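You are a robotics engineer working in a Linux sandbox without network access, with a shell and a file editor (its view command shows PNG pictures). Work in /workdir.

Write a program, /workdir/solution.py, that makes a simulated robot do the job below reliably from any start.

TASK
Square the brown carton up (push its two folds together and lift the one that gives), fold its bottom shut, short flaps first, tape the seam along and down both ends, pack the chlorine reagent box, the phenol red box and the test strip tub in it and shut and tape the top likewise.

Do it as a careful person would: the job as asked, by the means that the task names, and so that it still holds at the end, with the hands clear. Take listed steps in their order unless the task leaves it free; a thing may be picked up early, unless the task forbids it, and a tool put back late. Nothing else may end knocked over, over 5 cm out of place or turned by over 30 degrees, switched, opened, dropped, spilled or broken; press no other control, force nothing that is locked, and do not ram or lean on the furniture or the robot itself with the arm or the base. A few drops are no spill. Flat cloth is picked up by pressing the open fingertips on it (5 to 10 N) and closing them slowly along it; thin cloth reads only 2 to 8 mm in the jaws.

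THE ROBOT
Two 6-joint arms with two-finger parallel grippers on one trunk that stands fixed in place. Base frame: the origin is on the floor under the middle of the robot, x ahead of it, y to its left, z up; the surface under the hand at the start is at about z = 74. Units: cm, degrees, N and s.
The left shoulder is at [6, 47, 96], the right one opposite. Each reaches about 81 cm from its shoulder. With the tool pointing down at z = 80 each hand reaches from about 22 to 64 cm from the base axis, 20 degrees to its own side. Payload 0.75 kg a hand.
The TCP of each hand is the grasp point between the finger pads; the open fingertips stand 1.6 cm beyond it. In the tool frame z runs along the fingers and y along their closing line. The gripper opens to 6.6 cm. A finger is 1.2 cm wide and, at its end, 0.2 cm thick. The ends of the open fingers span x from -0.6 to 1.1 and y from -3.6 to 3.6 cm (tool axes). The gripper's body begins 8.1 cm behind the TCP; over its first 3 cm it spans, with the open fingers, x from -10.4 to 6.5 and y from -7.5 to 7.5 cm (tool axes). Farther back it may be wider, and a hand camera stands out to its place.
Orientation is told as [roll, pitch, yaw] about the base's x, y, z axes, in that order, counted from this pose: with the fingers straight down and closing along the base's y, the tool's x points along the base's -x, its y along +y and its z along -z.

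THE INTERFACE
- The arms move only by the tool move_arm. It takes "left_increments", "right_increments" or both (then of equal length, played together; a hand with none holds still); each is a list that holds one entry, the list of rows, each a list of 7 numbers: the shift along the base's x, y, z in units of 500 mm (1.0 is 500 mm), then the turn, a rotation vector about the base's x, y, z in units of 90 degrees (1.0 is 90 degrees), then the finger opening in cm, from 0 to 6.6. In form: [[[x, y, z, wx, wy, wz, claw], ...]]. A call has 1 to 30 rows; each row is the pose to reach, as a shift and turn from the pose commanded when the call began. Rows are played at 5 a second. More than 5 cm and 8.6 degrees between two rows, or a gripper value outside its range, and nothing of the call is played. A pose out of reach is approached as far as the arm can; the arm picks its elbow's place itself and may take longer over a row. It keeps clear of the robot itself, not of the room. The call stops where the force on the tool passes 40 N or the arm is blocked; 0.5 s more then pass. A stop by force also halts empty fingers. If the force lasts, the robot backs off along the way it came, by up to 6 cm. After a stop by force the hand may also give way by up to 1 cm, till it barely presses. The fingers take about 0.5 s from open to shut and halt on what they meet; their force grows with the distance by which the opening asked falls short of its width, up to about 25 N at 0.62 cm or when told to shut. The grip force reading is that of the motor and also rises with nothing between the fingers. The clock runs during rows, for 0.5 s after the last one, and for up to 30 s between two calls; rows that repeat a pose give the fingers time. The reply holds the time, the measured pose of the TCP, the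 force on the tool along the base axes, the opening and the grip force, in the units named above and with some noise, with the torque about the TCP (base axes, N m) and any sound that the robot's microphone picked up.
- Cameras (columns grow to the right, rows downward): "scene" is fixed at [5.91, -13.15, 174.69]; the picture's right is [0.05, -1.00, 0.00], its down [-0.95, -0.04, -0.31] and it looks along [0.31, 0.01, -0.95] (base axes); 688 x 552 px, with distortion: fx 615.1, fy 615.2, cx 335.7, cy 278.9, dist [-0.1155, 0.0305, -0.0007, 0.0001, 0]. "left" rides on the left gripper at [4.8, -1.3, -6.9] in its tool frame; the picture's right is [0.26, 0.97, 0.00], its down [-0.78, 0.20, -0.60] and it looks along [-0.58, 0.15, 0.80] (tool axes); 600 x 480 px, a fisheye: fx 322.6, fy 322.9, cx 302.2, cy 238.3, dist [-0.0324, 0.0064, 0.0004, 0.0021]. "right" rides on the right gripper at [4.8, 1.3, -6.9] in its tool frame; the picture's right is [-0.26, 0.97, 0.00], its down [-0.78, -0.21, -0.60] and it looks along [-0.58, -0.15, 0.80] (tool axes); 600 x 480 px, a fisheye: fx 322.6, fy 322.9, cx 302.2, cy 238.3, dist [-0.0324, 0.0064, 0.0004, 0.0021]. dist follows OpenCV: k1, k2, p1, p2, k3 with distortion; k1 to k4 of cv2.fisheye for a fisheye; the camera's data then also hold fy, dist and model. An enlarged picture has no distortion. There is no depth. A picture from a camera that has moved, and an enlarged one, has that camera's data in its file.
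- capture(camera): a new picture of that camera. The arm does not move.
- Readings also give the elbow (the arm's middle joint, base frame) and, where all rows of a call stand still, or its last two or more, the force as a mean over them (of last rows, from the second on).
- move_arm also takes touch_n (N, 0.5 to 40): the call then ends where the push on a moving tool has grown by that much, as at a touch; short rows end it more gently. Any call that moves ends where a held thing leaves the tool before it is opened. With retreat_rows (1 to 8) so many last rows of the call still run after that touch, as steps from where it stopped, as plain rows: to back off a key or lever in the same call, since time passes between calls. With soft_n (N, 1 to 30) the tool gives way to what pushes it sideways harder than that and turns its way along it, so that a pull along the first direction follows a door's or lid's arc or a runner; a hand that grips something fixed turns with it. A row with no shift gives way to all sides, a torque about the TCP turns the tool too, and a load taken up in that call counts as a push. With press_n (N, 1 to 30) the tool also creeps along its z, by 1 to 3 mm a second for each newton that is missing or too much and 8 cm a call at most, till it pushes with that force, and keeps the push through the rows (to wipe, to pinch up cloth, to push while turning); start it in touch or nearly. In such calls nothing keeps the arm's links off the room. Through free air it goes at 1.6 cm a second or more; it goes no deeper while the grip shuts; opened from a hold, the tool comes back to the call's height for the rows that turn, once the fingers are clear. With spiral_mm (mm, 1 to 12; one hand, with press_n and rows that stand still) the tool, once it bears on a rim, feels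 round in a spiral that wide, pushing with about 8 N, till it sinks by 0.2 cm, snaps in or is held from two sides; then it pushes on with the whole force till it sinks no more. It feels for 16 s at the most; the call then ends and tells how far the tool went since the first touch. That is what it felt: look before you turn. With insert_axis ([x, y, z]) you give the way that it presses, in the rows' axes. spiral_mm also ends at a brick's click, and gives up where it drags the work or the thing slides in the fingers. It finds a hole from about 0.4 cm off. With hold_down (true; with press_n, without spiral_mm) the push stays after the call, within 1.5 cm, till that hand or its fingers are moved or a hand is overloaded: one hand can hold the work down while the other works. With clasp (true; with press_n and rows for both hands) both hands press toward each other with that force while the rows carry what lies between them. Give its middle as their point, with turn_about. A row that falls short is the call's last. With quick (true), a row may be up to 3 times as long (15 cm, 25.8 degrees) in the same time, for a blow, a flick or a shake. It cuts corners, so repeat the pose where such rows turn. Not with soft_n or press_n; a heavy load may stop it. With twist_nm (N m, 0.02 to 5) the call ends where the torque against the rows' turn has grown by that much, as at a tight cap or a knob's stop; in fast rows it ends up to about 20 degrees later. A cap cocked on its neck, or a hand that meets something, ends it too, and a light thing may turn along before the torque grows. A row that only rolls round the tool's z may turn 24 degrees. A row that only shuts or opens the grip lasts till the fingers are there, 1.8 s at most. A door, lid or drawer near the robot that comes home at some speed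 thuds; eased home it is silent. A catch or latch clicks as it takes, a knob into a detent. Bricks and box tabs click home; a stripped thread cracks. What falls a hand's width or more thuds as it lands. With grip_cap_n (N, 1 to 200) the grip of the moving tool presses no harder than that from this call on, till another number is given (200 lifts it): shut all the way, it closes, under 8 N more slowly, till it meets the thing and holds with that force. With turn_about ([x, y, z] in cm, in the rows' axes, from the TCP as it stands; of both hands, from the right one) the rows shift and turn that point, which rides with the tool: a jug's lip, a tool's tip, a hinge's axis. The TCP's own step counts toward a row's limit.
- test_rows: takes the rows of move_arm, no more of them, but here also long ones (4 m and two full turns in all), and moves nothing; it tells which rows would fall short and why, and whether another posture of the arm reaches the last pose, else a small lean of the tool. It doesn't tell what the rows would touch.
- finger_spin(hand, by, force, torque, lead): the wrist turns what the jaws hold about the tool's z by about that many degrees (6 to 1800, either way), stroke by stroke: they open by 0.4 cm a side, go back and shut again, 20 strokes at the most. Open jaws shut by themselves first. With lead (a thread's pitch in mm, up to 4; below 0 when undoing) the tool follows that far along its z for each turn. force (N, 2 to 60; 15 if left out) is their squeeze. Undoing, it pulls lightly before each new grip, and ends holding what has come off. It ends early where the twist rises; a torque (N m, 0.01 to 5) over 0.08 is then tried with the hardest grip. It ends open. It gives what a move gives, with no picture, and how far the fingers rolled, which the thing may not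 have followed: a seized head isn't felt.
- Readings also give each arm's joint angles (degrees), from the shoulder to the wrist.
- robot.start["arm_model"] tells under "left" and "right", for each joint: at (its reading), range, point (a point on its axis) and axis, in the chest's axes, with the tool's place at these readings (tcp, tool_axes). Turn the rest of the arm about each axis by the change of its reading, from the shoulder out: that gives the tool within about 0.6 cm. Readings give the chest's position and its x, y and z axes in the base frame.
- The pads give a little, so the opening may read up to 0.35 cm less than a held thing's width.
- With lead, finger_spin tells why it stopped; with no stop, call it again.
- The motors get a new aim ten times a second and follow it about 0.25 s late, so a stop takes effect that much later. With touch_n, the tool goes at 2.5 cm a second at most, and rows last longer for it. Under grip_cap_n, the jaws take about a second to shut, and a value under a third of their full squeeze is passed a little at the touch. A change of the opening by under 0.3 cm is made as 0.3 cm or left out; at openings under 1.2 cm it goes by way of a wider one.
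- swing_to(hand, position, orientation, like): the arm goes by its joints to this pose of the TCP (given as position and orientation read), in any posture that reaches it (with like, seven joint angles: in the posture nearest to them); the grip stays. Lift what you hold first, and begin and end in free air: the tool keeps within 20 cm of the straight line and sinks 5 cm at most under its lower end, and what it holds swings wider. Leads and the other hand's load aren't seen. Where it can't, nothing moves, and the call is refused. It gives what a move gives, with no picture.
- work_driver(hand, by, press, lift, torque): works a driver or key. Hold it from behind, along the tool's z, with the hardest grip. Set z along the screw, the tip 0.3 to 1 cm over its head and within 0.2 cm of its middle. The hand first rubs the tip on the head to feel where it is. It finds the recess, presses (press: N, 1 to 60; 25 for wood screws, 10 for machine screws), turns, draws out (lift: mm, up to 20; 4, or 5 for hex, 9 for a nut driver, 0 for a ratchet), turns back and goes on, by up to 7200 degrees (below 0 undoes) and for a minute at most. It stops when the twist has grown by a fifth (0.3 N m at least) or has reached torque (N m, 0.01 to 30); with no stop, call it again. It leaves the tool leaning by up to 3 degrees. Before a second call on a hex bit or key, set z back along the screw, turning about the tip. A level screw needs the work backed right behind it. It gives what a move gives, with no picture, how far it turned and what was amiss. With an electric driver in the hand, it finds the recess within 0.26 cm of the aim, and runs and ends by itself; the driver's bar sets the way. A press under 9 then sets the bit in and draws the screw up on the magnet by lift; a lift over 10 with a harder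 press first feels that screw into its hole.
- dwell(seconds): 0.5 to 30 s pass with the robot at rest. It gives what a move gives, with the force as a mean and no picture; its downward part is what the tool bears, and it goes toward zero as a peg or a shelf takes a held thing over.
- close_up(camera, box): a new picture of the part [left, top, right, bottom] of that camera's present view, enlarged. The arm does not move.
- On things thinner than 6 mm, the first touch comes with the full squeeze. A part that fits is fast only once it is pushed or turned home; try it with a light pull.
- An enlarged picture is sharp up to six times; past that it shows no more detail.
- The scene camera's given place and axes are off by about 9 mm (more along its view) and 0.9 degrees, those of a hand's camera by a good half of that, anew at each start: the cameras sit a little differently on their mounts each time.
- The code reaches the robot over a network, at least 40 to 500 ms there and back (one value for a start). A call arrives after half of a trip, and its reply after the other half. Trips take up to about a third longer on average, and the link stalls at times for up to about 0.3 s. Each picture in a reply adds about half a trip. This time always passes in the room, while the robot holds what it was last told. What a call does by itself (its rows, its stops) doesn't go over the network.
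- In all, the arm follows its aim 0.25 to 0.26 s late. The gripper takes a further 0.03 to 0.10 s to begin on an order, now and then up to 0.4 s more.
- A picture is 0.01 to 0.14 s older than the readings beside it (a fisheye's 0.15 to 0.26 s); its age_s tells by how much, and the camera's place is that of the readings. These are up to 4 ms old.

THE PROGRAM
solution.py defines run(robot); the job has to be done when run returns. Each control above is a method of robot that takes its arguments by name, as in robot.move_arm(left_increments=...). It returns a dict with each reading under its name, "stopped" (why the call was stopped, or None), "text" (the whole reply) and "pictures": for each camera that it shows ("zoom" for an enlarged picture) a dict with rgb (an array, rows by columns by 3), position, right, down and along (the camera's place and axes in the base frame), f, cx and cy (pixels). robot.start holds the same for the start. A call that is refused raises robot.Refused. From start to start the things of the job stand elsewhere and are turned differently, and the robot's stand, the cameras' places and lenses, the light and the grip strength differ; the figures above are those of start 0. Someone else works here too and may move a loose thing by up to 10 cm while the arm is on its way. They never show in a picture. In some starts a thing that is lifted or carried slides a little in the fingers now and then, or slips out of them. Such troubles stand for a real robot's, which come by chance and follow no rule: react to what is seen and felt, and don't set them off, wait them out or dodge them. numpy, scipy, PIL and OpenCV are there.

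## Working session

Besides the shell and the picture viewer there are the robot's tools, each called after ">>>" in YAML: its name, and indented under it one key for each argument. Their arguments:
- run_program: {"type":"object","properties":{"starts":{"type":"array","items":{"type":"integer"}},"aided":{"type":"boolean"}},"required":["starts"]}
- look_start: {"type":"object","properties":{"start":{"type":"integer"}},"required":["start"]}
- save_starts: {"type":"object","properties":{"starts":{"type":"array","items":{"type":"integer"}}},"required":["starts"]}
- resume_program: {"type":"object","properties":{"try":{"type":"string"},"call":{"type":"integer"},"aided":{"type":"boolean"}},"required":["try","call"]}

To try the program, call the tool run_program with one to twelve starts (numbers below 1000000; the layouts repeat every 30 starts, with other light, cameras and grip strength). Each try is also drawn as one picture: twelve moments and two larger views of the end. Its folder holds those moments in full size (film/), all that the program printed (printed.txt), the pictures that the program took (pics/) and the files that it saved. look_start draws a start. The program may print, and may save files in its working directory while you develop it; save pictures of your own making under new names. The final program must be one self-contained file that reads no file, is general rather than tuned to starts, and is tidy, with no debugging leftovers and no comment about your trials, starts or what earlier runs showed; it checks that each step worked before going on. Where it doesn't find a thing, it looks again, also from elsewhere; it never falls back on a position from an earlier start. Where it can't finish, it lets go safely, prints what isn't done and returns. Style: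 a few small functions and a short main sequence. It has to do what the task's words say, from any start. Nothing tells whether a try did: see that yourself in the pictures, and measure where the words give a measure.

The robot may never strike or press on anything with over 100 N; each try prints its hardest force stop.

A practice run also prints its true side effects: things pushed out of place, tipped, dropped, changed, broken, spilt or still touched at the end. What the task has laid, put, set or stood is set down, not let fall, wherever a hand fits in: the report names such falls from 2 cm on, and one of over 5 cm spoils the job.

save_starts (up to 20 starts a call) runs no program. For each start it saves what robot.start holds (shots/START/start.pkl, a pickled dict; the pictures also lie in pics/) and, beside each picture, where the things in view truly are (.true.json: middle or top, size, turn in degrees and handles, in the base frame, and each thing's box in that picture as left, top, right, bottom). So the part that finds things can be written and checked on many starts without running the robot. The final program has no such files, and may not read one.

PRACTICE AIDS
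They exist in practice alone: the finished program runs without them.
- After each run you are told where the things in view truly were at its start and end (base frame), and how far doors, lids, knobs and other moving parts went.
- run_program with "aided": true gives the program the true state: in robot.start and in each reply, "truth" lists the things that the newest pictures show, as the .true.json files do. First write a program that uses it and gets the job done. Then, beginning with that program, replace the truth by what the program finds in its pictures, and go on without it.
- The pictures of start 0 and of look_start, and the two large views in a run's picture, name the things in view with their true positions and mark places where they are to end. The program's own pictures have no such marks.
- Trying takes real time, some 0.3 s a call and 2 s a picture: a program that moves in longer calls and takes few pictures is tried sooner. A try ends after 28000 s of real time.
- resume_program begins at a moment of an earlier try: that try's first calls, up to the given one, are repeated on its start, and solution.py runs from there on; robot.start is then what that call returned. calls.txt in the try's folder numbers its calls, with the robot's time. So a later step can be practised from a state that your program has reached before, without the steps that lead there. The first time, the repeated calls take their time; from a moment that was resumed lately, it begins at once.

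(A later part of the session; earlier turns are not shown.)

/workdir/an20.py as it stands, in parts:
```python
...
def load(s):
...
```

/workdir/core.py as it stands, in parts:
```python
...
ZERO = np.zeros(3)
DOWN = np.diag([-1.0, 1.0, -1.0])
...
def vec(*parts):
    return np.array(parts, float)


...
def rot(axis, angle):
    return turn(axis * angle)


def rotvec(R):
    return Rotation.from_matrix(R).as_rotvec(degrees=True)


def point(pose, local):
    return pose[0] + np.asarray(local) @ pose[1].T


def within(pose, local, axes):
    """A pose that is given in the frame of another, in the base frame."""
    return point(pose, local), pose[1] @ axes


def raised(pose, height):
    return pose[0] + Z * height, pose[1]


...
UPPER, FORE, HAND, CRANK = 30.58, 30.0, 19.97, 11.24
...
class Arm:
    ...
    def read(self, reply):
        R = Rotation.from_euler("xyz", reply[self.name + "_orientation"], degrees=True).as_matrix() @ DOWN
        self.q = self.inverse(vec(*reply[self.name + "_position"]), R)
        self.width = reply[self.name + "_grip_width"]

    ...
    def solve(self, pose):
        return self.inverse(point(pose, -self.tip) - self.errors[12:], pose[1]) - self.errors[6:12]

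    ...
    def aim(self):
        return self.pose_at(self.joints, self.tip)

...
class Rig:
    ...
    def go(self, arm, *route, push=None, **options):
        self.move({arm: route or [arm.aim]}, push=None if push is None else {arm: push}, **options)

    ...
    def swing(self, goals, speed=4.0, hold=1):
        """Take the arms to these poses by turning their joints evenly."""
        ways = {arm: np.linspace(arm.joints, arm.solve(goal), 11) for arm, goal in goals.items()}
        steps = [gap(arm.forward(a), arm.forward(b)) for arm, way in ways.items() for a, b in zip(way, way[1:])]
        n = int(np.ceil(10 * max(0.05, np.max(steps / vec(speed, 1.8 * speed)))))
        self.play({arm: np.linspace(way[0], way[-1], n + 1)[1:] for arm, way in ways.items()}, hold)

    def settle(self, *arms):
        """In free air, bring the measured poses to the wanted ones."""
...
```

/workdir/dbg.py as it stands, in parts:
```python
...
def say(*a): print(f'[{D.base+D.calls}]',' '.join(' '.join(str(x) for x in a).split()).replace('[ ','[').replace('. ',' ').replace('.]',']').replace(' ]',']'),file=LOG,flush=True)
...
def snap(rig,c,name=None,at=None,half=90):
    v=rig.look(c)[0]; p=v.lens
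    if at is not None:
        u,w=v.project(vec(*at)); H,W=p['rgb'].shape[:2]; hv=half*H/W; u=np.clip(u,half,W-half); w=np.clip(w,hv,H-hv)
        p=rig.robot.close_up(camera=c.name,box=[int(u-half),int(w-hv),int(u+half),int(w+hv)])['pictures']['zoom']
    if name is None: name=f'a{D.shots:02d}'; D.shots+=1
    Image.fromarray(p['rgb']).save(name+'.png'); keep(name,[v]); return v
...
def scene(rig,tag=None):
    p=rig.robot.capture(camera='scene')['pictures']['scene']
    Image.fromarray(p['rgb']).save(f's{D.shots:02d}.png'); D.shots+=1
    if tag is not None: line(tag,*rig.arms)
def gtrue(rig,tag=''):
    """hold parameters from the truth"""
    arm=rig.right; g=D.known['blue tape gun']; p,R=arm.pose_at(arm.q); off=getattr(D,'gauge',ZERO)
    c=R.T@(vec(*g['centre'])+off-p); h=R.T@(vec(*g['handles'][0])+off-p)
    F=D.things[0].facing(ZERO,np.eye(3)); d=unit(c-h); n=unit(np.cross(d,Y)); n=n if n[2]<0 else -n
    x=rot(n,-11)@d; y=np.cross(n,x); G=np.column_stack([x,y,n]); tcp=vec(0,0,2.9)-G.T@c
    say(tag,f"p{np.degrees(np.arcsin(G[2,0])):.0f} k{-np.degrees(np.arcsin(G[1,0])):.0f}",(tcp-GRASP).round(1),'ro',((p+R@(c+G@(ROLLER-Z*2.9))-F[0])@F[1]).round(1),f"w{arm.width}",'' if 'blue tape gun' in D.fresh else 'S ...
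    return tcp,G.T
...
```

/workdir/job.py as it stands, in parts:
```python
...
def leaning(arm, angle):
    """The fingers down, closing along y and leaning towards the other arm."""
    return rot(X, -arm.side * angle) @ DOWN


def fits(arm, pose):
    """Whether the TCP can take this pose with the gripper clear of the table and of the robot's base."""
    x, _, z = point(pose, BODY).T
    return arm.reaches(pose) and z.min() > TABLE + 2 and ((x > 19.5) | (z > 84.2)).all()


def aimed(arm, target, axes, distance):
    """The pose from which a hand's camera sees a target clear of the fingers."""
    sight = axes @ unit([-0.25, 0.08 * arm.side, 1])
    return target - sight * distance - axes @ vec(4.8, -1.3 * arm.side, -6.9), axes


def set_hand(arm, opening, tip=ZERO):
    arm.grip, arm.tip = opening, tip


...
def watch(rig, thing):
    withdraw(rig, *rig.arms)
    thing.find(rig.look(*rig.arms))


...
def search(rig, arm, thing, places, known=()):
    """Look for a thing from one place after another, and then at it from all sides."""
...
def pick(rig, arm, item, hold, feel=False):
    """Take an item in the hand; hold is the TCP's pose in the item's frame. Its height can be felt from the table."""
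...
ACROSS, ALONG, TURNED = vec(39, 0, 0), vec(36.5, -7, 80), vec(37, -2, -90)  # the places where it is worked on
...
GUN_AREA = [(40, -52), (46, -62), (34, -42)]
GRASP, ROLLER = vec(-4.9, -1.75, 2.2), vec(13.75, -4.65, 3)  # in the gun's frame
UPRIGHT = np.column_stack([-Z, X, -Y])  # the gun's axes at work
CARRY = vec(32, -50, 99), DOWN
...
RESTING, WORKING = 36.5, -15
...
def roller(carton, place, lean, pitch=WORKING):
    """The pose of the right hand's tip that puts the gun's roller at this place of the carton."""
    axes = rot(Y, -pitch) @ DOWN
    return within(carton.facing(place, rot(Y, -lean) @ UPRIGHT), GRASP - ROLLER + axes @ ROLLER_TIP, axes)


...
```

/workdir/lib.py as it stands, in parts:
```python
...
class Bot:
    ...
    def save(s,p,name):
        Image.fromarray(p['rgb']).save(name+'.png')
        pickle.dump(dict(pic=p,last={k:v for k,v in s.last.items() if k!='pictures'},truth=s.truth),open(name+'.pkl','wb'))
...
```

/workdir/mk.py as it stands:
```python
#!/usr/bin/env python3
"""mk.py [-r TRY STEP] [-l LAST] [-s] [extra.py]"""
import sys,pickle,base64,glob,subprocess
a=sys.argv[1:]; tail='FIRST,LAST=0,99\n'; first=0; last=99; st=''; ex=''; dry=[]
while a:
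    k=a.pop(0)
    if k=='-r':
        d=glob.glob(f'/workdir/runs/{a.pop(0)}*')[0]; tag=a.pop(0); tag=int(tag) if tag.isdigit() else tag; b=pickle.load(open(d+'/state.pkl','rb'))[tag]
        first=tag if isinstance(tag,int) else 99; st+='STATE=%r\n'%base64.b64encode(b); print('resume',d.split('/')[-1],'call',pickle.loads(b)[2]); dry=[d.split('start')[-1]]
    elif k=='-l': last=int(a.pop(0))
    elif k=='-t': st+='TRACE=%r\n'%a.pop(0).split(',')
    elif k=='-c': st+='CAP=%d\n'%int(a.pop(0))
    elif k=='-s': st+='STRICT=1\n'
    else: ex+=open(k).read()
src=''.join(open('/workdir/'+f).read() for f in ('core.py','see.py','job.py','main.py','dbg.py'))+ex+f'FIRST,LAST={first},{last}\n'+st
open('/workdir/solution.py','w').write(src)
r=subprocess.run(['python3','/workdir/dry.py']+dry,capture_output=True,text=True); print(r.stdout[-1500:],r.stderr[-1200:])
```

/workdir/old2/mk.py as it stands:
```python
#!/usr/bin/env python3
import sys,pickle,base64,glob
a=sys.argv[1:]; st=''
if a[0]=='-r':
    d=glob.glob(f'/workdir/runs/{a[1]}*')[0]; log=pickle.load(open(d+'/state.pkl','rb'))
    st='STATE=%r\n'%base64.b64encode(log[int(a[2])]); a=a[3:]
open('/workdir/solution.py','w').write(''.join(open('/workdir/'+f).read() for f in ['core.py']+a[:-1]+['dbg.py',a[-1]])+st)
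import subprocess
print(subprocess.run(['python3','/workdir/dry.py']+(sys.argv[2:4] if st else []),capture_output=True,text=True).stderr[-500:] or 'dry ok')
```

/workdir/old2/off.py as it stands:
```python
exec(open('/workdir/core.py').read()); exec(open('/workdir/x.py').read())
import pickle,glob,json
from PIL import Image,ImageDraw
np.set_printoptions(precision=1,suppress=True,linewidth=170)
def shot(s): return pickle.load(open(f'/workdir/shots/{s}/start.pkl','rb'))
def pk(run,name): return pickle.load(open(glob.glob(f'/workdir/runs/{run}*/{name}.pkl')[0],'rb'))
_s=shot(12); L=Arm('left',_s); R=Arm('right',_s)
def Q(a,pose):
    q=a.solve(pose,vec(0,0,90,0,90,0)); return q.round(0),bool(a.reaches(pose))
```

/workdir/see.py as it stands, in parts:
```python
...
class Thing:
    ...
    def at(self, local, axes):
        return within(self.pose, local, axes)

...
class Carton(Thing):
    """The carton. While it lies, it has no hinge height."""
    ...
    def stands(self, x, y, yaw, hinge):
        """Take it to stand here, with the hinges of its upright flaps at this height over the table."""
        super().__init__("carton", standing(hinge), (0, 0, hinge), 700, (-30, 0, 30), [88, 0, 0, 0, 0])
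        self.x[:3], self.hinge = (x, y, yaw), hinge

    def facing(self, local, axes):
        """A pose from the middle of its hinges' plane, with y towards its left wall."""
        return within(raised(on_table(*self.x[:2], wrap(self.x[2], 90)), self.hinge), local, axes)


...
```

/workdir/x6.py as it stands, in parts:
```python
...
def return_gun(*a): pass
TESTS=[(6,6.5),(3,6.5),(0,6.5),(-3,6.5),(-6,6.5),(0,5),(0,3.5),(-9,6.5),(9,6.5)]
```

>>> resume_program:
  try: "098_start1"
  call: 442
  aided: true

```text
start 1: the program ran to its end; ended at 970 s after 105 calls; force stops 0; side effects: test carton back bottom is still touched; test carton front bottom is still touched; test gun is still touched; picture: runs/104_start1/film.png
truly, at the start (base frame, cm): brown carton middle [39.1, -16.7, 74.2], turned -90.0 degrees; chlorine reagent box middle [30.0, 9.6, 75.7], turned 127.0 degrees; brown carton inside top [34.6, -16.7, 81.8], turned -90.0 degrees; phenol red box middle [43.3, 10.4, 75.5], turned -88.0 degrees; test strip tub middle [54.2, -1.8, 76.2], turned 62.0 degrees; brown carton back wall middle [39.1, -31.7, 75.1], turned to 178.0 degrees (shut 90.0, open 0.0); brown carton back top flap middle [48.0, -31.7, 75.1], turned to 0.0 degrees (shut 90.0, open 0.0); brown carton back bottom flap middle [30.2, -31.7, 75.1], turned to 0.0 degrees (shut 90.0, open 0.0); brown carton left bottom flap middle [30.6, -13.2, 74.8], turned to 0.0 degrees (shut 90.0, open 0.0); brown carton front top flap middle [48.0, -16.7, 74.2], turned to 0.0 degrees (shut 90.0, open 0.0); brown carton left wall middle [39.1, -13.2, 74.8], turned to 2.0 degrees (shut 90.0, open 0.0); brown carton left top flap middle [47.6, -13.2, 74.8], turned to 0.0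 degrees (shut 90.0, open 0.0); brown carton front bottom flap middle [30.2, -16.7, 74.2], turned to 0.0 degrees (shut 90.0, open 0.0); blue tape gun middle [40.5, -58.8, 76.9], turned 10.0 degrees; leaflet middle [76.0, -24.2, 87.3], turned -90.0 degrees
truly, at the end (base frame, cm): brown carton middle [35.2, -13.4, 86.6], turned -14.0 degrees; chlorine reagent box middle [27.2, 16.3, 75.7], turned -179.0 degrees; brown carton inside top [37.0, -6.0, 91.1], turned -14.0 degrees; phenol red box middle [54.9, 19.0, 75.5], turned -3.0 degrees; test strip tub middle [53.6, 26.4, 76.2], turned 82.0 degrees; brown carton left bottom flap middle [29.7, -4.1, 91.4], turned to 89.5 degrees (shut 90.0, open 0.0); brown carton left wall middle [26.0, -3.2, 86.6], turned to 91.3 degrees (shut 90.0, open 0.0); brown carton back bottom flap middle [37.6, -2.1, 92.0], turned to 86.4 degrees (shut 90.0, open 0.0); brown carton front bottom flap middle [36.1, -9.7, 91.9], turned to 87.4 degrees (shut 90.0, open 0.0); blue tape gun middle [55.8, -13.4, 99.6], turned 108.0 degrees; brown carton back wall middle [38.5, 1.6, 86.6], turned to 88.7 degrees (shut 90.0, open 0.0); brown carton left top flap middle [26.1, -3.3, 78.2], turned to 1.2 degrees (shut 90.0, open 0.0); brown carton right bottom flap middle [44.0, -7.8, 91.3], turned to 89.6 degrees (shut 90.0, open 0.0); brown carton front top flap middle [35.2, -13.4, 77.8], turned to 0.0 degrees (shut 90.0, open 0.0); brown carton right wall middle [47.7, -8.6, 86.6], turned to 91.3 degrees (shut 90.0, open 0.0); brown carton right top flap middle [47.7, -8.6, 78.2], turned to -0.0 degrees (shut 90.0, open 0.0)
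truly, parts that move: brown carton back wall turns from 90 (shut) to 0 (open) degrees: 178 at the start, 88.4 to 178 on the way, 88.7 at the end; brown carton back top flap turns from 90 (shut) to 0 (open) degrees: 0 at the start, -1.2 to 1.3 on the way, 0.9 at the end; brown carton back bottom flap turns from 90 (shut) to 0 (open) degrees: 0 at the start, 0 to 90.1 on the way, 86.4 at the end; brown carton left bottom flap turns from 90 (shut) to 0 (open) degrees: 0 at the start, 0 to 90 on the way, 89.5 at the end; brown carton front top flap turns from 90 (shut) to 0 (open) degrees: 0 at the start, -0.5 to 1.7 on the way, 0 at the end; brown carton left wall turns from 90 (shut) to 0 (open) degrees: 2 at the start, 2 to 91.6 on the way, 91.3 at the end; brown carton left top flap turns from 90 (shut) to 0 (open) degrees: 0 at the start, 0 to 1.2 on the way, 1.2 at the end; brown carton front bottom flap turns from 90 (shut) to 0 (open) degrees: 0 at the start, 0 to 90.3 on the way, 87.4 at the end
```

```bash
cd /workdir; cut -c1-150 runs/104*/log.txt | tail -22
```

```text
[446] find carton lr [36.8 -6.1 75.9 93.3 88 88 45.5 47.7] err [-0.2 0.1 -0.5] s0.88 moved 0.4 W=92 bb=43 bt=-1 fb=46 ft=2 lb=88 lt=1 rb=88
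[448] find tape g r [39.9 -59.1 9.7] err [-0.6 -0.3 -0.3] s0.95 moved 71.3
[454] find tape g rrr [40 -59.1 10] err [-0.5 -0.3 -0] s0.97 moved 0.1
[456] find tape g r [40 -59.1 10] err [-0.5 -0.3 -0] s0.93 moved 0.0
[494] before tw6 f6.5 dyaw0.9 p-18 k2 [-0.8 0.1 0.2] ro [13.8 0.1 -5.7] w2.19 ['pickr=1.84']
[497] RIPS 0 T-0.62 -0.65 p-16 k-6 [-0.9 -0.1 0.3] ro [12.8 1.1 -0.9] w2.32
[500] before tw3 f6.5 dyaw0.9 p-14 k0 [-1.1 -0 0.3] ro [14.8 1.4 -5.5] w2.19
[503] RIPS 0 T-0.64 -0.57 p-13 k-8 [-1.2 -0 0.2] ro [12.7 0.4 -0.9] w2.38
[506] before tw0 f6.5 dyaw1.2 p-13 k-0 [-1.5 0 0.3] ro [14.3 0.5 -5.7] w2.19
[509] RIPS 0 T-0.64 -0.63 p-12 k-9 [-1.7 -0 0.3] ro [12.7 0.6 -1.1] w2.38
[512] before tw-3 f6.5 dyaw0.7 p-11 k0 [-1.9 -0 0.3] ro [14 0.8 -5.5] w2.19
[515] RIPS 0 T-0.58 -0.62 p-9 k-8 [-2 0 0.2] ro [12.5 0.7 -1] w2.38
[518] before tw-6 f6.5 dyaw0.2 p-9 k0 [-2.2 -0 0.2] ro [14.1 0.9 -5.4] w2.19
[521] RIPS 0 T-0.63 -0.62 p-6 k-8 [-2.4 -0 0.2] ro [12.6 1.1 -1] w2.38
[524] before tw0 f5 dyaw0.2 p-6 k1 [-2.6 -0 0.1] ro [13.9 1.4 -5.2] w2.19
[527] RIPS 0 T-0.53 -0.45 p-6 k-5 [-2.7 -0 0.1] ro [12.6 0.2 -0.9] w2.26
[530] before tw0 f3.5 dyaw0.2 p-6 k0 [-2.8 -0 0.1] ro [14.5 0.1 -5.6] w2.19
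[533] RIPS 0 T-0.52 -0.47 p-6 k-3 [-2.9 -0.1 0.1] ro [12.5 0.5 -0.6] w2.22
[536] before tw-9 f6.5 dyaw0.4 p-6 k0 [-2.9 -0 0.1] ro [14.1 0.5 -5.1] w2.19
[539] RIPS 1 T-0.7 -0.53 p-3 k-9 [-3.1 -0 0] ro [12.6 1.3 -0.8] w2.39 ['rip']
[542] before tw9 f6.5 dyaw0.4 p-4 k0 [-3.4 0 0.1] ro [14.2 1.2 -5.4] w2.19 ['snap']
[545] RIPS 0 T-0.72 -0.57 p-10 k-7 [-3.4 -0.2 0.1] ro [12.6 -1.5 -0.8] w2.36
```

```bash
cd /workdir; cat > x7.py <<'E'
def extra(rig,carton,items,gun):
    arm=rig.right; watch(rig,carton); search(rig,arm,gun,GUN_AREA)
    nose=point(gun.pose,(10,-2,3))
    for f,i,r in ((0,0,0),(0,55,0),(30,10,0),(0,-35,0),(-25,20,0),(10,70,0)):
        pose=aimed(arm,nose,rot(Y,-f)@leaning(arm,i),24)
        if fits(arm,pose): rig.swing({arm:pose},hold=2); snap(rig,arm,at=nose,half=150)
E
python3 mk.py -r 098_start1 7 -l 6 -s -c 200 x7.py 2>&1 | tail -3
```

```text
resume 098_start1 call 442
1 dry ['[442] == 7 tape the bottom t=0']
 
```

>>> resume_program:
  try: "098_start1"
  call: 442
  aided: true

```text
start 1: the program ran to its end; ended at 804 s after 21 calls; force stops 0; side effects: none; picture: runs/105_start1/film.png
truly, at the start (base frame, cm): brown carton middle [39.1, -16.7, 74.2], turned -90.0 degrees; chlorine reagent box middle [30.0, 9.6, 75.7], turned 127.0 degrees; brown carton inside top [34.6, -16.7, 81.8], turned -90.0 degrees; phenol red box middle [43.3, 10.4, 75.5], turned -88.0 degrees; test strip tub middle [54.2, -1.8, 76.2], turned 62.0 degrees; brown carton back wall middle [39.1, -31.7, 75.1], turned to 178.0 degrees (shut 90.0, open 0.0); brown carton back top flap middle [48.0, -31.7, 75.1], turned to 0.0 degrees (shut 90.0, open 0.0); brown carton back bottom flap middle [30.2, -31.7, 75.1], turned to 0.0 degrees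 (shut 90.0, open 0.0); brown carton left bottom flap middle [30.6, -13.2, 74.8], turned to 0.0 degrees (shut 90.0, open 0.0); brown carton front top flap middle [48.0, -16.7, 74.2], turned to 0.0 degrees (shut 90.0, open 0.0); brown carton left wall middle [39.1, -13.2, 74.8], turned to 2.0 degrees (shut 90.0, open 0.0); brown carton left top flap middle [47.6, -13.2, 74.8], turned to 0.0 degrees (shut 90.0, open 0.0); brown carton front bottom flap middle [30.2, -16.7, 74.2], turned to 0.0 degrees (shut 90.0, open 0.0); blue tape gun middle [40.5, -58.8, 76.9], turned 10.0 degrees; leaflet middle [76.0, -24.2, 87.3], turned -90.0 degrees
truly, at the end (base frame, cm): brown carton middle [35.4, -13.7, 86.6], turned -14.0 degrees; chlorine reagent box middle [27.2, 16.3, 75.7], turned -179.0 degrees; brown carton inside top [37.2, -6.2, 91.1], turned -14.0 degrees; phenol red box middle [54.9, 19.0, 75.5], turned -3.0 degrees; test strip tub middle [53.6, 26.4, 76.2], turned 82.0 degrees; blue tape gun middle [40.5, -58.8, 76.9], turned 10.0 degrees; brown carton back bottom flap middle [38.0, -1.2, 94.5], turned to 43.1 degrees (shut 90.0, open 0.0); brown carton back wall middle [38.6, 1.4, 86.6], turned to 88.4 degrees (shut 90.0, open 0.0); brown carton left bottom flap middle [29.9, -4.3, 91.4], turned to 88.2 degrees (shut 90.0, open 0.0); leaflet middle [76.0, -24.2, 87.3], turned -90.0 degrees; brown carton left wall middle [26.1, -3.5, 86.6], turned to 91.6 degrees (shut 90.0, open 0.0); brown carton front bottom flap middle [36.0, -11.0, 94.4], turned to 45.9 degrees (shut 90.0, open 0.0); brown carton right bottom flap middle [44.1, -8.0, 91.4], turned to 88.2 degrees (shut 90.0, open 0.0); brown carton front top flap middle [35.4, -13.6, 77.8], turned to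 1.7 degrees (shut 90.0, open 0.0); brown carton right wall middle [47.9, -8.8, 86.6], turned to 91.6 degrees (shut 90.0, open 0.0); brown carton back top flap middle [38.6, 1.4, 77.8], turned to -1.2 degrees (shut 90.0, open 0.0)
truly, parts that move: brown carton back wall turns from 90 (shut) to 0 (open) degrees: 178 at the start, 88.4 to 178 on the way, 88.4 at the end; brown carton back top flap turns from 90 (shut) to 0 (open) degrees: 0 at the start, -1.2 to 0 on the way, -1.2 at the end; brown carton back bottom flap turns from 90 (shut) to 0 (open) degrees: 0 at the start, 0 to 43.1 on the way, 43.1 at the end; brown carton left bottom flap turns from 90 (shut) to 0 (open) degrees: 0 at the start, 0 to 88.2 on the way, 88.2 at the end; brown carton front top flap turns from 90 (shut) to 0 (open) degrees: 0 at the start, 0 to 1.7 on the way, 1.7 at the end; brown carton left wall turns from 90 (shut) to 0 (open) degrees: 2 at the start, 2 to 91.6 on the way, 91.6 at the end; brown carton left top flap turns from 90 (shut) to 0 (open) degrees: 0 at the start, 0 to 1.2 on the way, 1.2 at the end; brown carton front bottom flap turns from 90 (shut) to 0 (open) degrees: 0 at the start, 0 to 45.9 on the way, 45.9 at the end
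```

```bash
cd /workdir; ./ms 105 'a0*' 3
```

```text
3
```

View /workdir/v/m.jpg

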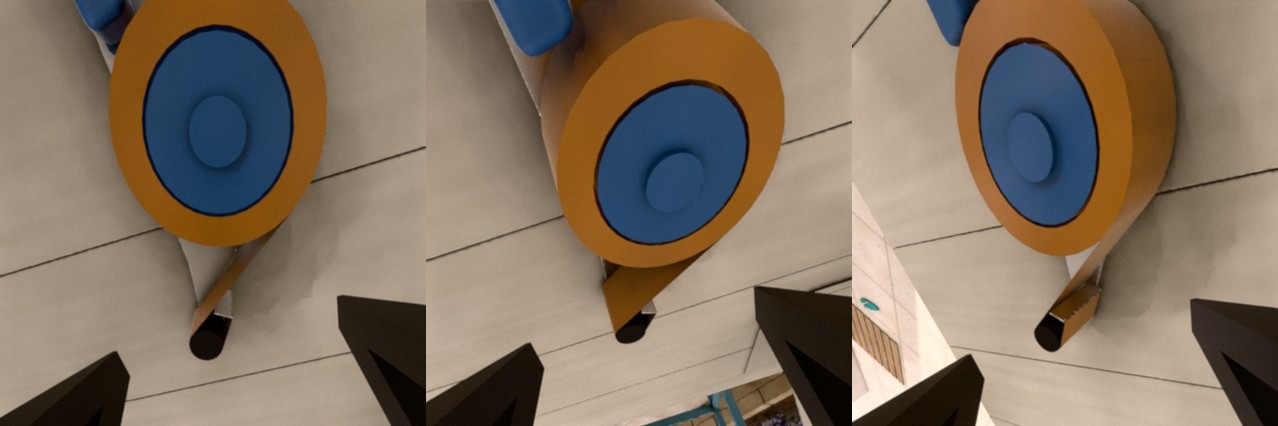

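```bash
cd /workdir; ls runs | head -5; for d in runs/0[4-9]*; do echo -n "$(basename $d): "; grep -hE "^(RESTING|WORKING|PITCH|ALONG|ACROSS, ALONG)" $d/solution.py | cut -c1-110 | tr '\n' ';'; echo; done | awk -F': ' '$2!=p{print} {p=$2}'; ls old old2; python3 - <<'E'
import pickle
s=pickle.load(open('shots/12/start.pkl','rb'))
for j in s['arm_model']['right']['joints'] if 'joints' in s['arm_model']['right'] else [s['arm_model']['right']]: print(j)
E
```

```text
002_start1
004_start1
005_start1
006_start1
007_start12
071_start12: ACROSS, ALONG = vec(39, 0, 0), vec(40, -2, -90)  # where the carton is worked on, by the way its seam runs;
078_start12: ACROSS, ALONG = vec(39, 0, 0), vec(39, -3, -90)  # where the carton is worked on, by the way its seam runs;RESTING, WORKING = 36.5, -12  # the hand's pitch where the handle rests on its camera, and at work;
081_start12: ACROSS, ALONG = vec(39, 0, 0), vec(37.5, -6.5, 82)  # where the carton is worked on, by the way its seam runs;RESTING, WORKING = 36.5, -15;
082_start12: ACROSS, ALONG = vec(39, 0, 0), vec(36.5, -7, 80)  # where the carton is worked on, by the way its seam runs;RESTING, WORKING = 36.5, -15;
087_start12: ACROSS, ALONG, TURNED = vec(39, 0, 0), vec(36.5, -7, 80), vec(39, -3, -90)  # the places where it is worked on;RESTING, WORKING = 36.5, -15;
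093_start12: ACROSS, ALONG, TURNED = vec(39, 0, 0), vec(36.5, -7, 80), vec(37, -2, -90)  # the places where it is worked on;RESTING, WORKING = 36.5, -15;
old:
an1.py
an2.py
an3.py
e1.py
e10.py
e11.py
e12.py
e13.py
e14.py
e15.py
e16.py
e2.py
e3.py
e4.py
e5.py
e6.py
e7.py
e8.py
e9.py
kin.py
lib.py

old2:
an10.py
an11.py
an12.py
an13.py
an14.py
an15.py
an16.py
an17.py
an18.py
an4.py
an5.py
an6.py
an7.py
an8.py
an9.py
core.py
dbg.py
dry.py
e20.py
e21.py
e22.py
e23.py
e24.py
e25.py
e26.py
e27.py
e28.py
e29.py
e30.py
e31.py
e32.py
e33.py
e34.py
e35.py
e36.py
e37.py
e38.py
e39.py
e40.py
e41.py
e42.py
e43.py
e44.py
e45.py
mk.py
off.py
see.py
x.py
{'at': [61.08, 20.07, 0.0, 60.13, 0.0, 100.63, 60.8], 'range': [[-175.0, 175.0], [-104.0, 70.0], [0.0, 0.0], [2.0, 178.0], [-175.0, 175.0], [-105.0, 126.0], [-175.0, 175.0]], 'point': [[6.0, -47.0, -4.81], [6.0, -47.0, 0.0], [6.0, -47.0, 0.0], [13.68, -33.09, 26.13], [23.21, -15.84, 29.54], [27.98, -7.22, 31.24], [27.91, -7.35, 20.76]], 'axis': [[0.0, 0.0, 1.0], [-0.8753, 0.4836, 0.0], [0.0, 0.0, 0.0], [-0.8753, 0.4836, 0.0], [0.4765, 0.8625, 0.1701], [-0.8753, 0.4836, 0.0001], [-0.0071, -0.0127, -0.9999]], 'slides': [False, False, False, False, False, False, False], 'tcp': [27.85, -7.47, 11.26], 'tool_axes': [[-1.0, -0.004, 0.0064], [-0.0041, 0.9999, -0.0127], [-0.0063, -0.0127, -0.9999]]}
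```

```bash
cd /workdir; grep -n -i -A28 "# -* taping" runs/071_start12/solution.py | cut -c1-140 | head -60; for r in 071 072 073 074 075 076 077; do echo "## $r"; grep -hE "STOP|TEXT|TROUB|RANGE" runs/$r*/log.txt 2>/dev/null | cut -c1-200 | head -4; done; grep -h "robot's body" runs/*/log.txt | cut -c1-260 | head -5
```

```text
## 071
[196] STOP stopped in row 5 (right hand): the held thing left the tool; the commanded pose is now the measured one
[200] STOP stopped in row 9 (right hand): the held thing left the tool; the commanded pose is now the measured one
[220] RANGE right [48 65 23 16 79 46] ['square', 'push_folds', 'go', 'move']
[221] STOP stopped in row 11 (right hand): the held thing left the tool; the commanded pose is now the measured one
## 072
[244] TROUBLE the carton is not to be seen ['fold_short_flaps', 'swivel', 'watch']
## 073
[245] TROUBLE the carton is not to be seen ['fold_short_flaps', 'swivel', 'watch']
## 074
## 075
[231] TROUBLE the carton was moved ['stand', 'roll', 'hover']
## 076
[264] RANGE left [57 45 22 5 109 137] ['fold_long_flaps', 'swivel', 'hover', 'swing']
## 077
[287] TEXT ["left hand out of reach, approached as far as the arm can: row 3 (row 3: the arm would meet the robot's body; short by 2.1 cm and 0.0 degrees)"]
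[288] TEXT ["left hand out of reach, approached as far as the arm can: row 1 (row 1: the arm would meet the robot's body; short by 1.1 cm and 1.0 degrees)"]
[338] TEXT ["left hand out of reach, approached as far as the arm can: row 3 (row 3: the arm would meet the robot's body; short by 2.6 cm and 0.0 degrees)"]
[339] TEXT ["left hand out of reach, approached as far as the arm can: row 1 (row 1: the arm would meet the robot's body; short by 2.3 cm and 2.0 degrees)"]
[340] TEXT ["left hand out of reach, approached as far as the arm can: row 1 (row 1: the arm would meet the robot's body; short by 0.3 cm and 0.0 degrees)"]
```

```bash
cd /workdir; ls runs/096_start12/film runs/097_start12/film; python3 - <<'E'
from PIL import Image
import glob
f=sorted(glob.glob('/workdir/runs/104_start1/film/*.png'))
im=Image.open(f[-1]); print(im.size,f[-1]); 
im=Image.open('/workdir/runs/104_start1/film.png'); print(im.size)
w,h=im.size; im.crop((0,int(h*0.55),w,h)).convert('RGB').save('/workdir/v/m.jpg',quality=88)
E
```

```text
runs/096_start12/film:
00_773s.png
01_815s.png
02_860s.png
03_905s.png
04_955s.png
05_1023s.png
06_1103s.png
07_1161s.png
08_1225s.png
09_1291s.png
10_1292s.png
11_1293s.png

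runs/097_start12/film:
00_1110s.png
01_1110s.png
02_1170s.png
03_1170s.png
04_1170s.png
05_1170s.png
06_1232s.png
07_1232s.png
08_1232s.png
09_1232s.png
10_1295s.png
11_1295s.png
(640, 400) /workdir/runs/104_start1/film/11_970s.png
(1280, 1000)
```

View /workdir/v/m.jpg

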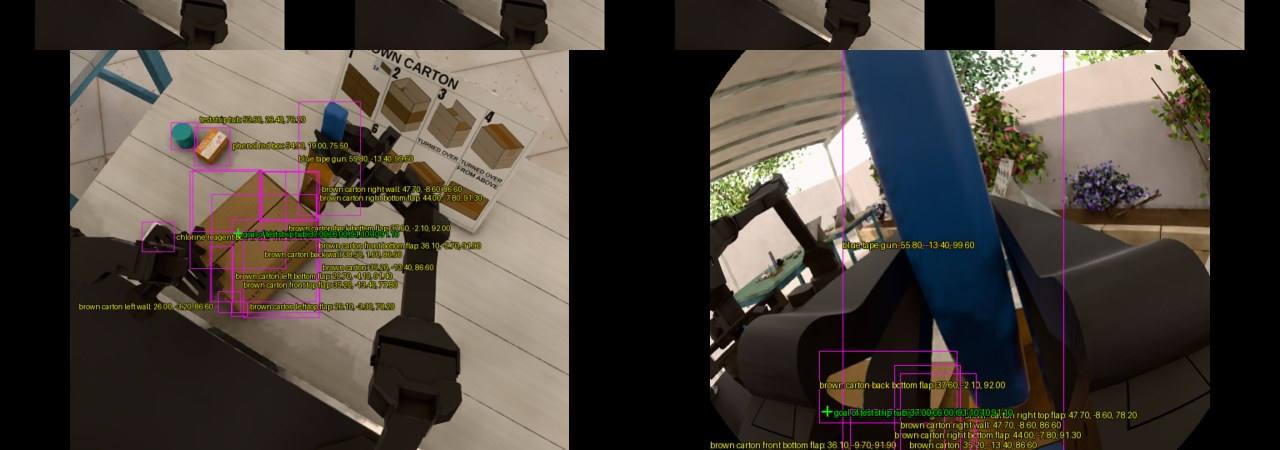

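```bash
cd /workdir; cat > an40.py <<'E'
from off import *
exec(open('/workdir/job.py').read())
def path(P,place,hinge,show=True):
    c=Carton(); c.stands(*place,hinge); R.tip=ZERO; out=[]
    for pl,lean in (((12.7,0,-5),-2),((12.7,0,0),5),((9,0,1.3),11),((0,0,1.3),11),((-5,0,1.3),11),((-11,0,1.3),11),((-11.5,0,2),30),((-12.5,0,2),50),((-12.7,0,-5.3),57)):
        pose=within(c.facing(pl,rot(Y,-lean)@UPRIGHT),GRASP-ROLLER,rot(Y,-P)@DOWN); q=R.solve(pose)
        print(' ',pl,lean,'tcp',pose[0].round(0),'wrist',point(pose,-Z*HAND).round(0),'q',q.round(0))
import sys
for P,place in ((36.5,ALONG),(36.5,(40,-7,80))):
    for h in (17.7,10.5):
        print(P,place,h); path(P,place,h)
E
python3 an40.py
```

```text
36.5 [36.5 -7.  80. ] 17.7
  (12.7, 0, -5) -2 tcp [ 53.  -9. 105.] wrist [ 50. -25. 117.] q [ 27.  29.  66.  50.  59. 111.]
  (12.7, 0, 0) 5 tcp [ 50.  -9. 111.] wrist [ 47. -24. 122.] q [ 29.  21.  67.  44.  58. 114.]
  (9, 0, 1.3) 11 tcp [ 45.  -8. 112.] wrist [ 40. -23. 124.] q [ 35.  11.  81.  41.  48. 113.]
  (0, 0, 1.3) 11 tcp [ 36.  -6. 112.] wrist [ 31. -22. 124.] q [ 46.  -0.  95.  35.  39. 122.]
  (-5, 0, 1.3) 11 tcp [ 31.  -5. 112.] wrist [ 26. -21. 124.] q [ 53.  -5. 101.  28.  35. 132.]
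  (-11, 0, 1.3) 11 tcp [ 25.  -4. 112.] wrist [ 20. -20. 124.] q [ 63.  -9. 105.  15.  31. 149.]
  (-11.5, 0, 2) 30 tcp [ 19.  -3. 111.] wrist [ 10. -18. 122.] q [  82.  -11.  111.  -41.   30. -166.]
  (-12.5, 0, 2) 50 tcp [ 12.  -2. 108.] wrist [  0. -16. 116.] q [ 100.   -5.  116.  -79.   46. -138.]
  (-12.7, 0, -5.3) 57 tcp [10. -2. 99.] wrist [ -2. -16. 105.] q [ 105.    7.  123.  -97.   53. -115.]
36.5 [36.5 -7.  80. ] 10.5
  (12.7, 0, -5) -2 tcp [53. -9. 98.] wrist [ 50. -25. 110.] q [ 27.  31.  75.  56.  52. 100.]
  (12.7, 0, 0) 5 tcp [ 50.  -9. 103.] wrist [ 47. -24. 115.] q [ 29.  23.  79.  52.  49. 102.]
  (9, 0, 1.3) 11 tcp [ 45.  -8. 105.] wrist [ 40. -23. 116.] q [ 35.  13.  92.  51.  39. 100.]
  (0, 0, 1.3) 11 tcp [ 36.  -6. 105.] wrist [ 31. -22. 116.] q [ 46.   2. 106.  48.  29. 106.]
  (-5, 0, 1.3) 11 tcp [ 31.  -5. 105.] wrist [ 26. -21. 116.] q [ 53.  -2. 112.  42.  24. 116.]
  (-11, 0, 1.3) 11 tcp [ 25.  -4. 105.] wrist [ 20. -20. 116.] q [ 63.  -6. 116.  25.  18. 137.]
  (-11.5, 0, 2) 30 tcp [ 19.  -3. 104.] wrist [ 10. -18. 114.] q [  82.   -7.  121.  -65.   21. -140.]
  (-12.5, 0, 2) 50 tcp [ 12.  -2. 101.] wrist [  0. -16. 108.] q [ 100.    2.  124.  -93.   45. -118.]
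  (-12.7, 0, -5.3) 57 tcp [10. -2. 92.] wrist [ -2. -16.  98.] q [ 105.   18.  126. -107.   56.  -99.]
36.5 (40, -7, 80) 17.7
  (12.7, 0, -5) -2 tcp [ 56.  -9. 105.] wrist [ 54. -25. 117.] q [ 25.  36.  52.  48.  64. 115.]
  (12.7, 0, 0) 5 tcp [ 54.  -9. 111.] wrist [ 50. -24. 122.] q [ 27.  29.  55.  43.  62. 116.]
  (9, 0, 1.3) 11 tcp [ 48.  -8. 112.] wrist [ 43. -23. 124.] q [ 33.  17.  72.  41.  52. 113.]
  (0, 0, 1.3) 11 tcp [ 39.  -6. 112.] wrist [ 34. -22. 124.] q [ 42.   4.  89.  37.  42. 119.]
  (-5, 0, 1.3) 11 tcp [ 35.  -5. 112.] wrist [ 29. -21. 124.] q [ 48.  -1.  96.  32.  38. 126.]
  (-11, 0, 1.3) 11 tcp [ 29.  -4. 112.] wrist [ 24. -20. 124.] q [ 57.  -6. 102.  22.  33. 139.]
  (-11.5, 0, 2) 30 tcp [ 22.  -3. 111.] wrist [ 13. -18. 122.] q [  76.  -10.  110.  -32.   26. -178.]
  (-12.5, 0, 2) 50 tcp [ 16.  -2. 108.] wrist [  4. -16. 116.] q [  94.   -6.  117.  -80.   40. -139.]
  (-12.7, 0, -5.3) 57 tcp [14. -2. 99.] wrist [  1. -16. 105.] q [  99.    6.  125. -102.   48. -114.]
36.5 (40, -7, 80) 10.5
  (12.7, 0, -5) -2 tcp [56. -9. 98.] wrist [ 54. -25. 110.] q [ 25.  38.  63.  54.  57. 104.]
  (12.7, 0, 0) 5 tcp [ 54.  -9. 103.] wrist [ 50. -24. 115.] q [ 27.  29.  68.  50.  53. 104.]
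  (9, 0, 1.3) 11 tcp [ 48.  -8. 105.] wrist [ 43. -23. 116.] q [ 33.  18.  84.  50.  42. 100.]
  (0, 0, 1.3) 11 tcp [ 39.  -6. 105.] wrist [ 34. -22. 116.] q [ 42.   7. 100.  49.  33. 104.]
  (-5, 0, 1.3) 11 tcp [ 35.  -5. 105.] wrist [ 29. -21. 116.] q [ 48.   2. 107.  46.  27. 110.]
  (-11, 0, 1.3) 11 tcp [ 29.  -4. 105.] wrist [ 24. -20. 116.] q [ 57.  -3. 113.  35.  21. 124.]
  (-11.5, 0, 2) 30 tcp [ 22.  -3. 104.] wrist [ 13. -18. 114.] q [  76.   -6.  120.  -59.   16. -149.]
  (-12.5, 0, 2) 50 tcp [ 16.  -2. 101.] wrist [  4. -16. 108.] q [  94.    1.  124.  -97.   40. -117.]
  (-12.7, 0, -5.3) 57 tcp [14. -2. 92.] wrist [  1. -16.  98.] q [  99.   17.  128. -113.   52.  -96.]
```

```bash
cd /workdir; python3 - <<'E'
s=open('x6.py').read()
s=s.replace("TESTS=[(6,6.5),(3,6.5),(0,6.5),(-3,6.5),(-6,6.5),(0,5),(0,3.5),(-9,6.5),(9,6.5)]","TESTS=[(0,6.5),(0,5),(0,8),(4,6.5),(-4,6.5)]")
open('x6.py','w').write(s)
open('x8.py','w').write('''
WORKING=36.5
ROLLER_TIP = (ROLLER - GRASP) @ rot(Y, -WORKING) @ DOWN
def set_gun(rig, carton):
    arm = rig.right
    set_hand(arm, 0, ROLLER_TIP)
    rig.swing({arm: roller(carton, (1, -20, 0), 5, RESTING)}, speed=2.5)
    rig.go(arm, roller(carton, (14.5, -15, -3), 9, RESTING), roller(carton, (14.5, 0, -5), 9, RESTING), speed=1.5, hold=1)
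    rig.settle(arm)
''')
E
python3 mk.py -r 098_start1 7 -l 7 -s -c 200 x8.py x6.py 2>&1 | tail -1
```

```text
(no output)
```

>>> resume_program:
  try: "098_start1"
  call: 442
  aided: true

```text
start 1: the program ran to its end; ended at 908 s after 72 calls; force stops 0; side effects: test carton back bottom is still touched; test carton front bottom is still touched; test gun is still touched; picture: runs/106_start1/film.png
truly, at the start (base frame, cm): brown carton middle [39.1, -16.7, 74.2], turned -90.0 degrees; chlorine reagent box middle [30.0, 9.6, 75.7], turned 127.0 degrees; brown carton inside top [34.6, -16.7, 81.8], turned -90.0 degrees; phenol red box middle [43.3, 10.4, 75.5], turned -88.0 degrees; test strip tub middle [54.2, -1.8, 76.2], turned 62.0 degrees; brown carton back wall middle [39.1, -31.7, 75.1], turned to 178.0 degrees (shut 90.0, open 0.0); brown carton back top flap middle [48.0, -31.7, 75.1], turned to 0.0 degrees (shut 90.0, open 0.0); brown carton back bottom flap middle [30.2, -31.7, 75.1], turned to 0.0 degrees (shut 90.0, open 0.0); brown carton left bottom flap middle [30.6, -13.2, 74.8], turned to 0.0 degrees (shut 90.0, open 0.0); brown carton front top flap middle [48.0, -16.7, 74.2], turned to 0.0 degrees (shut 90.0, open 0.0); brown carton left wall middle [39.1, -13.2, 74.8], turned to 2.0 degrees (shut 90.0, open 0.0); brown carton left top flap middle [47.6, -13.2, 74.8], turned to 0.0 degrees (shut 90.0, open 0.0); brown carton front bottom flap middle [30.2, -16.7, 74.2], turned to 0.0 degrees (shut 90.0, open 0.0); blue tape gun middle [40.5, -58.8, 76.9], turned 10.0 degrees; leaflet middle [76.0, -24.2, 87.3], turned -90.0 degrees
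truly, at the end (base frame, cm): brown carton middle [34.8, -13.6, 86.6], turned -15.0 degrees; chlorine reagent box middle [27.2, 16.3, 75.7], turned -179.0 degrees; brown carton inside top [36.8, -6.2, 91.1], turned -15.0 degrees; phenol red box middle [54.9, 19.0, 75.5], turned -3.0 degrees; test strip tub middle [53.6, 26.4, 76.2], turned 82.0 degrees; brown carton left bottom flap middle [29.5, -4.1, 91.4], turned to 89.5 degrees (shut 90.0, open 0.0); brown carton left wall middle [25.8, -3.2, 86.6], turned to 91.6 degrees (shut 90.0, open 0.0); brown carton back bottom flap middle [37.3, -2.3, 92.0], turned to 85.5 degrees (shut 90.0, open 0.0); blue tape gun middle [55.2, -11.7, 100.0], turned 74.0 degrees; brown carton front bottom flap middle [35.8, -9.9, 91.9], turned to 86.5 degrees (shut 90.0, open 0.0); brown carton back wall middle [38.3, 1.4, 86.6], turned to 88.4 degrees (shut 90.0, open 0.0); brown carton left top flap middle [25.8, -3.2, 78.2], turned to 1.2 degrees (shut 90.0, open 0.0); brown carton right bottom flap middle [43.6, -8.1, 91.4], turned to 89.6 degrees (shut 90.0, open 0.0); brown carton front top flap middle [34.8, -13.6, 77.8], turned to 0.5 degrees (shut 90.0, open 0.0); brown carton right wall middle [47.4, -9.0, 86.6], turned to 91.6 degrees (shut 90.0, open 0.0); brown carton right top flap middle [47.4, -9.0, 78.2], turned to -0.0 degrees (shut 90.0, open 0.0)
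truly, parts that move: brown carton back wall turns from 90 (shut) to 0 (open) degrees: 178 at the start, 88.3 to 178 on the way, 88.4 at the end; brown carton back top flap turns from 90 (shut) to 0 (open) degrees: 0 at the start, -1.2 to 1.6 on the way, 0.6 at the end; brown carton back bottom flap turns from 90 (shut) to 0 (open) degrees: 0 at the start, 0 to 90.1 on the way, 85.5 at the end; brown carton left bottom flap turns from 90 (shut) to 0 (open) degrees: 0 at the start, 0 to 90 on the way, 89.5 at the end; brown carton front top flap turns from 90 (shut) to 0 (open) degrees: 0 at the start, -0.6 to 1.7 on the way, 0.5 at the end; brown carton left wall turns from 90 (shut) to 0 (open) degrees: 2 at the start, 2 to 91.7 on the way, 91.6 at the end; brown carton left top flap turns from 90 (shut) to 0 (open) degrees: 0 at the start, 0 to 1.2 on the way, 1.2 at the end; brown carton front bottom flap turns from 90 (shut) to 0 (open) degrees: 0 at the start, 0 to 90.3 on the way, 86.5 at the end
```

```bash
cd /workdir; cut -c1-150 runs/106*/log.txt | tail -n +6
```

```text
[485] before tw0 f6.5 dyaw0.9 p37 k1 [-1.4 0.1 0.5] ro [14.4 0.5 -6.5] w2.17 ['pickr=1.85']
[488] RIPS 1 T-0.65 -0.51 p38 k-6 [-1.6 0.1 0.4] ro [12.4 0.8 -0.9] w2.34 ['rip']
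[491] before tw0 f5 dyaw0.2 p39 k-1 [-1.7 0 0.4] ro [15.3 0.9 -5.7] w2.19 ['snap']
[494] RIPS 0 T-0.61 -0.26 p40 k-6 [-1.8 0.1 0.4] ro [12.5 0.9 -0.5] w2.32
[497] before tw0 f8 dyaw0.2 p41 k-3 [-2 0 0.3] ro [14.7 0.5 -5.5] w2.2
[500] RIPS 2 T-0.94 -0.59 p40 k-10 [-2 -0 0.4] ro [12.3 0.7 -0.6] w2.43 ['rip, rip']
[503] before tw4 f6.5 dyaw-0.9 p41 k-4 [-2.2 0 0.2] ro [15.1 0.2 -5.5] w2.22 ['snap']
[506] RIPS 2 T-0.79 -0.72 p40 k-9 [-2.3 -0 0.2] ro [12.4 0.2 -1] w2.38 ['rip, rip']
[509] before tw-4 f6.5 dyaw-0.9 p40 k-1 [-2.5 -0 0.1] ro [13.4 -0.3 -5.2] w2.17 ['snap']
[512] RIPS 2 T-0.62 -0.53 p42 k-8 [-2.7 0.1 0.1] ro [12.4 1 -0.7] w2.3 ['rip, rip']
```

```bash
cd /workdir; cat > x9.py <<'E'
FLIP=rot(Z,180)@DOWN
def extra(rig,carton,items,gun):
    arm=rig.right; watch(rig,carton); search(rig,arm,gun,GUN_AREA)
    hold=(vec(-4.2,-1.75,2.2),FLIP); say('q',arm.solve(gun.at(*hold)).round(0))
    pick(rig,arm,gun,hold,feel=True); gtrue(rig,'picked')
    arm.load, arm.load_at = Z * 4.4, vec(5, -2.5, 4)
    rig.go(arm, gun.at(hold[0] + (3.5, 0, 11), FLIP), raised(arm.aim, 17), (CARRY[0],arm.aim[1]), speed=1.5,hold=2); gtrue(rig,'lifted')
    snap(rig,arm); rig.swing({arm:(CARRY[0],rot(Z,-20)@DOWN)},speed=2.5); gtrue(rig,'turned'); snap(rig,rig.left)
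    tcp,GT=gtrue(rig); P=np.degrees(np.arcsin(GT[0,2]))
    def pose(c,pl,lean): return within(c.facing(pl,rot(Y,-lean)@UPRIGHT),tcp-ROLLER,rot(Y,-P)@FLIP)
    arm.tip=ZERO; rig.swing({arm:pose(carton,(14.5,-15,3),5)},speed=2.5); gtrue(rig,'far'); snap(rig,rig.left); scene(rig)
    for place in (ALONG,(39,-7,80),(36.5,-7,90),(39,-4,90)):
      for h in (17.7,10.5):
        c=Carton(); c.stands(*place,h); p,R=arm.pose; rows=[]
        for pl,lean in (((12.7,0,-5),-2),((9,0,1.3),11),((-11,0,1.3),11),((-11.5,0,2),30),((-12.5,0,2),50),((-12.7,0,-2),57),((-12.7,0,-5.3),57),((-15,0,-5.3),60)):
            to,ax=pose(c,pl,lean); rows.append([*(to-p)/50,*rotvec(ax@R.T)/90,0])
        r=rig.robot.test_rows(right_increments=[np.array(rows).tolist()]); say(place,h,r['text'][:400])
E
python3 mk.py -r 098_start1 7 -l 6 -s -c 200 x9.py 2>&1 | tail -1
```

```text
(no output)
```

>>> resume_program:
  try: "098_start1"
  call: 442
  aided: true

```text
start 1: the program ran to its end; ended at 834 s after 37 calls; force stops 0; side effects: test gun is still touched; picture: runs/107_start1/film.png
truly, at the start (base frame, cm): brown carton middle [39.1, -16.7, 74.2], turned -90.0 degrees; chlorine reagent box middle [30.0, 9.6, 75.7], turned 127.0 degrees; brown carton inside top [34.6, -16.7, 81.8], turned -90.0 degrees; phenol red box middle [43.3, 10.4, 75.5], turned -88.0 degrees; test strip tub middle [54.2, -1.8, 76.2], turned 62.0 degrees; brown carton back wall middle [39.1, -31.7, 75.1], turned to 178.0 degrees (shut 90.0, open 0.0); brown carton back top flap middle [48.0, -31.7, 75.1], turned to 0.0 degrees (shut 90.0, open 0.0); brown carton back bottom flap middle [30.2, -31.7, 75.1], turned to 0.0 degrees (shut 90.0, open 0.0); brown carton left bottom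 flap middle [30.6, -13.2, 74.8], turned to 0.0 degrees (shut 90.0, open 0.0); brown carton front top flap middle [48.0, -16.7, 74.2], turned to 0.0 degrees (shut 90.0, open 0.0); brown carton left wall middle [39.1, -13.2, 74.8], turned to 2.0 degrees (shut 90.0, open 0.0); brown carton left top flap middle [47.6, -13.2, 74.8], turned to 0.0 degrees (shut 90.0, open 0.0); brown carton front bottom flap middle [30.2, -16.7, 74.2], turned to 0.0 degrees (shut 90.0, open 0.0); blue tape gun middle [40.5, -58.8, 76.9], turned 10.0 degrees; leaflet middle [76.0, -24.2, 87.3], turned -90.0 degrees
truly, at the end (base frame, cm): brown carton middle [35.4, -13.7, 86.6], turned -14.0 degrees; chlorine reagent box middle [27.2, 16.3, 75.7], turned -179.0 degrees; brown carton inside top [37.2, -6.2, 91.1], turned -14.0 degrees; phenol red box middle [54.9, 19.0, 75.5], turned -3.0 degrees; test strip tub middle [53.6, 26.4, 76.2], turned 82.0 degrees; blue tape gun middle [51.2, -24.9, 108.6], turned -24.0 degrees; brown carton front bottom flap middle [36.0, -11.0, 94.4], turned to 45.9 degrees (shut 90.0, open 0.0); brown carton right bottom flap middle [44.1, -8.0, 91.4], turned to 88.2 degrees (shut 90.0, open 0.0); brown carton right wall middle [47.9, -8.8, 86.6], turned to 91.6 degrees (shut 90.0, open 0.0); brown carton back bottom flap middle [38.0, -1.2, 94.5], turned to 43.1 degrees (shut 90.0, open 0.0); brown carton back wall middle [38.6, 1.4, 86.6], turned to 88.4 degrees (shut 90.0, open 0.0); brown carton left bottom flap middle [29.9, -4.3, 91.4], turned to 88.2 degrees (shut 90.0, open 0.0); brown carton left wall middle [26.1, -3.5, 86.6], turned to 91.6 degrees (shut 90.0, open 0.0); brown carton right top flap middle [47.9, -8.8, 78.2], turned to -0.0 degrees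 (shut 90.0, open 0.0); brown carton front top flap middle [35.4, -13.6, 77.8], turned to 1.7 degrees (shut 90.0, open 0.0); leaflet middle [76.0, -24.2, 87.3], turned -90.0 degrees
truly, parts that move: brown carton back wall turns from 90 (shut) to 0 (open) degrees: 178 at the start, 88.4 to 178 on the way, 88.4 at the end; brown carton back top flap turns from 90 (shut) to 0 (open) degrees: 0 at the start, -1.2 to 0 on the way, -1.2 at the end; brown carton back bottom flap turns from 90 (shut) to 0 (open) degrees: 0 at the start, 0 to 43.1 on the way, 43.1 at the end; brown carton left bottom flap turns from 90 (shut) to 0 (open) degrees: 0 at the start, 0 to 88.2 on the way, 88.2 at the end; brown carton front top flap turns from 90 (shut) to 0 (open) degrees: 0 at the start, 0 to 1.7 on the way, 1.7 at the end; brown carton left wall turns from 90 (shut) to 0 (open) degrees: 2 at the start, 2 to 91.6 on the way, 91.6 at the end; brown carton left top flap turns from 90 (shut) to 0 (open) degrees: 0 at the start, 0 to 1.2 on the way, 1.2 at the end; brown carton front bottom flap turns from 90 (shut) to 0 (open) degrees: 0 at the start, 0 to 45.9 on the way, 45.9 at the end
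```

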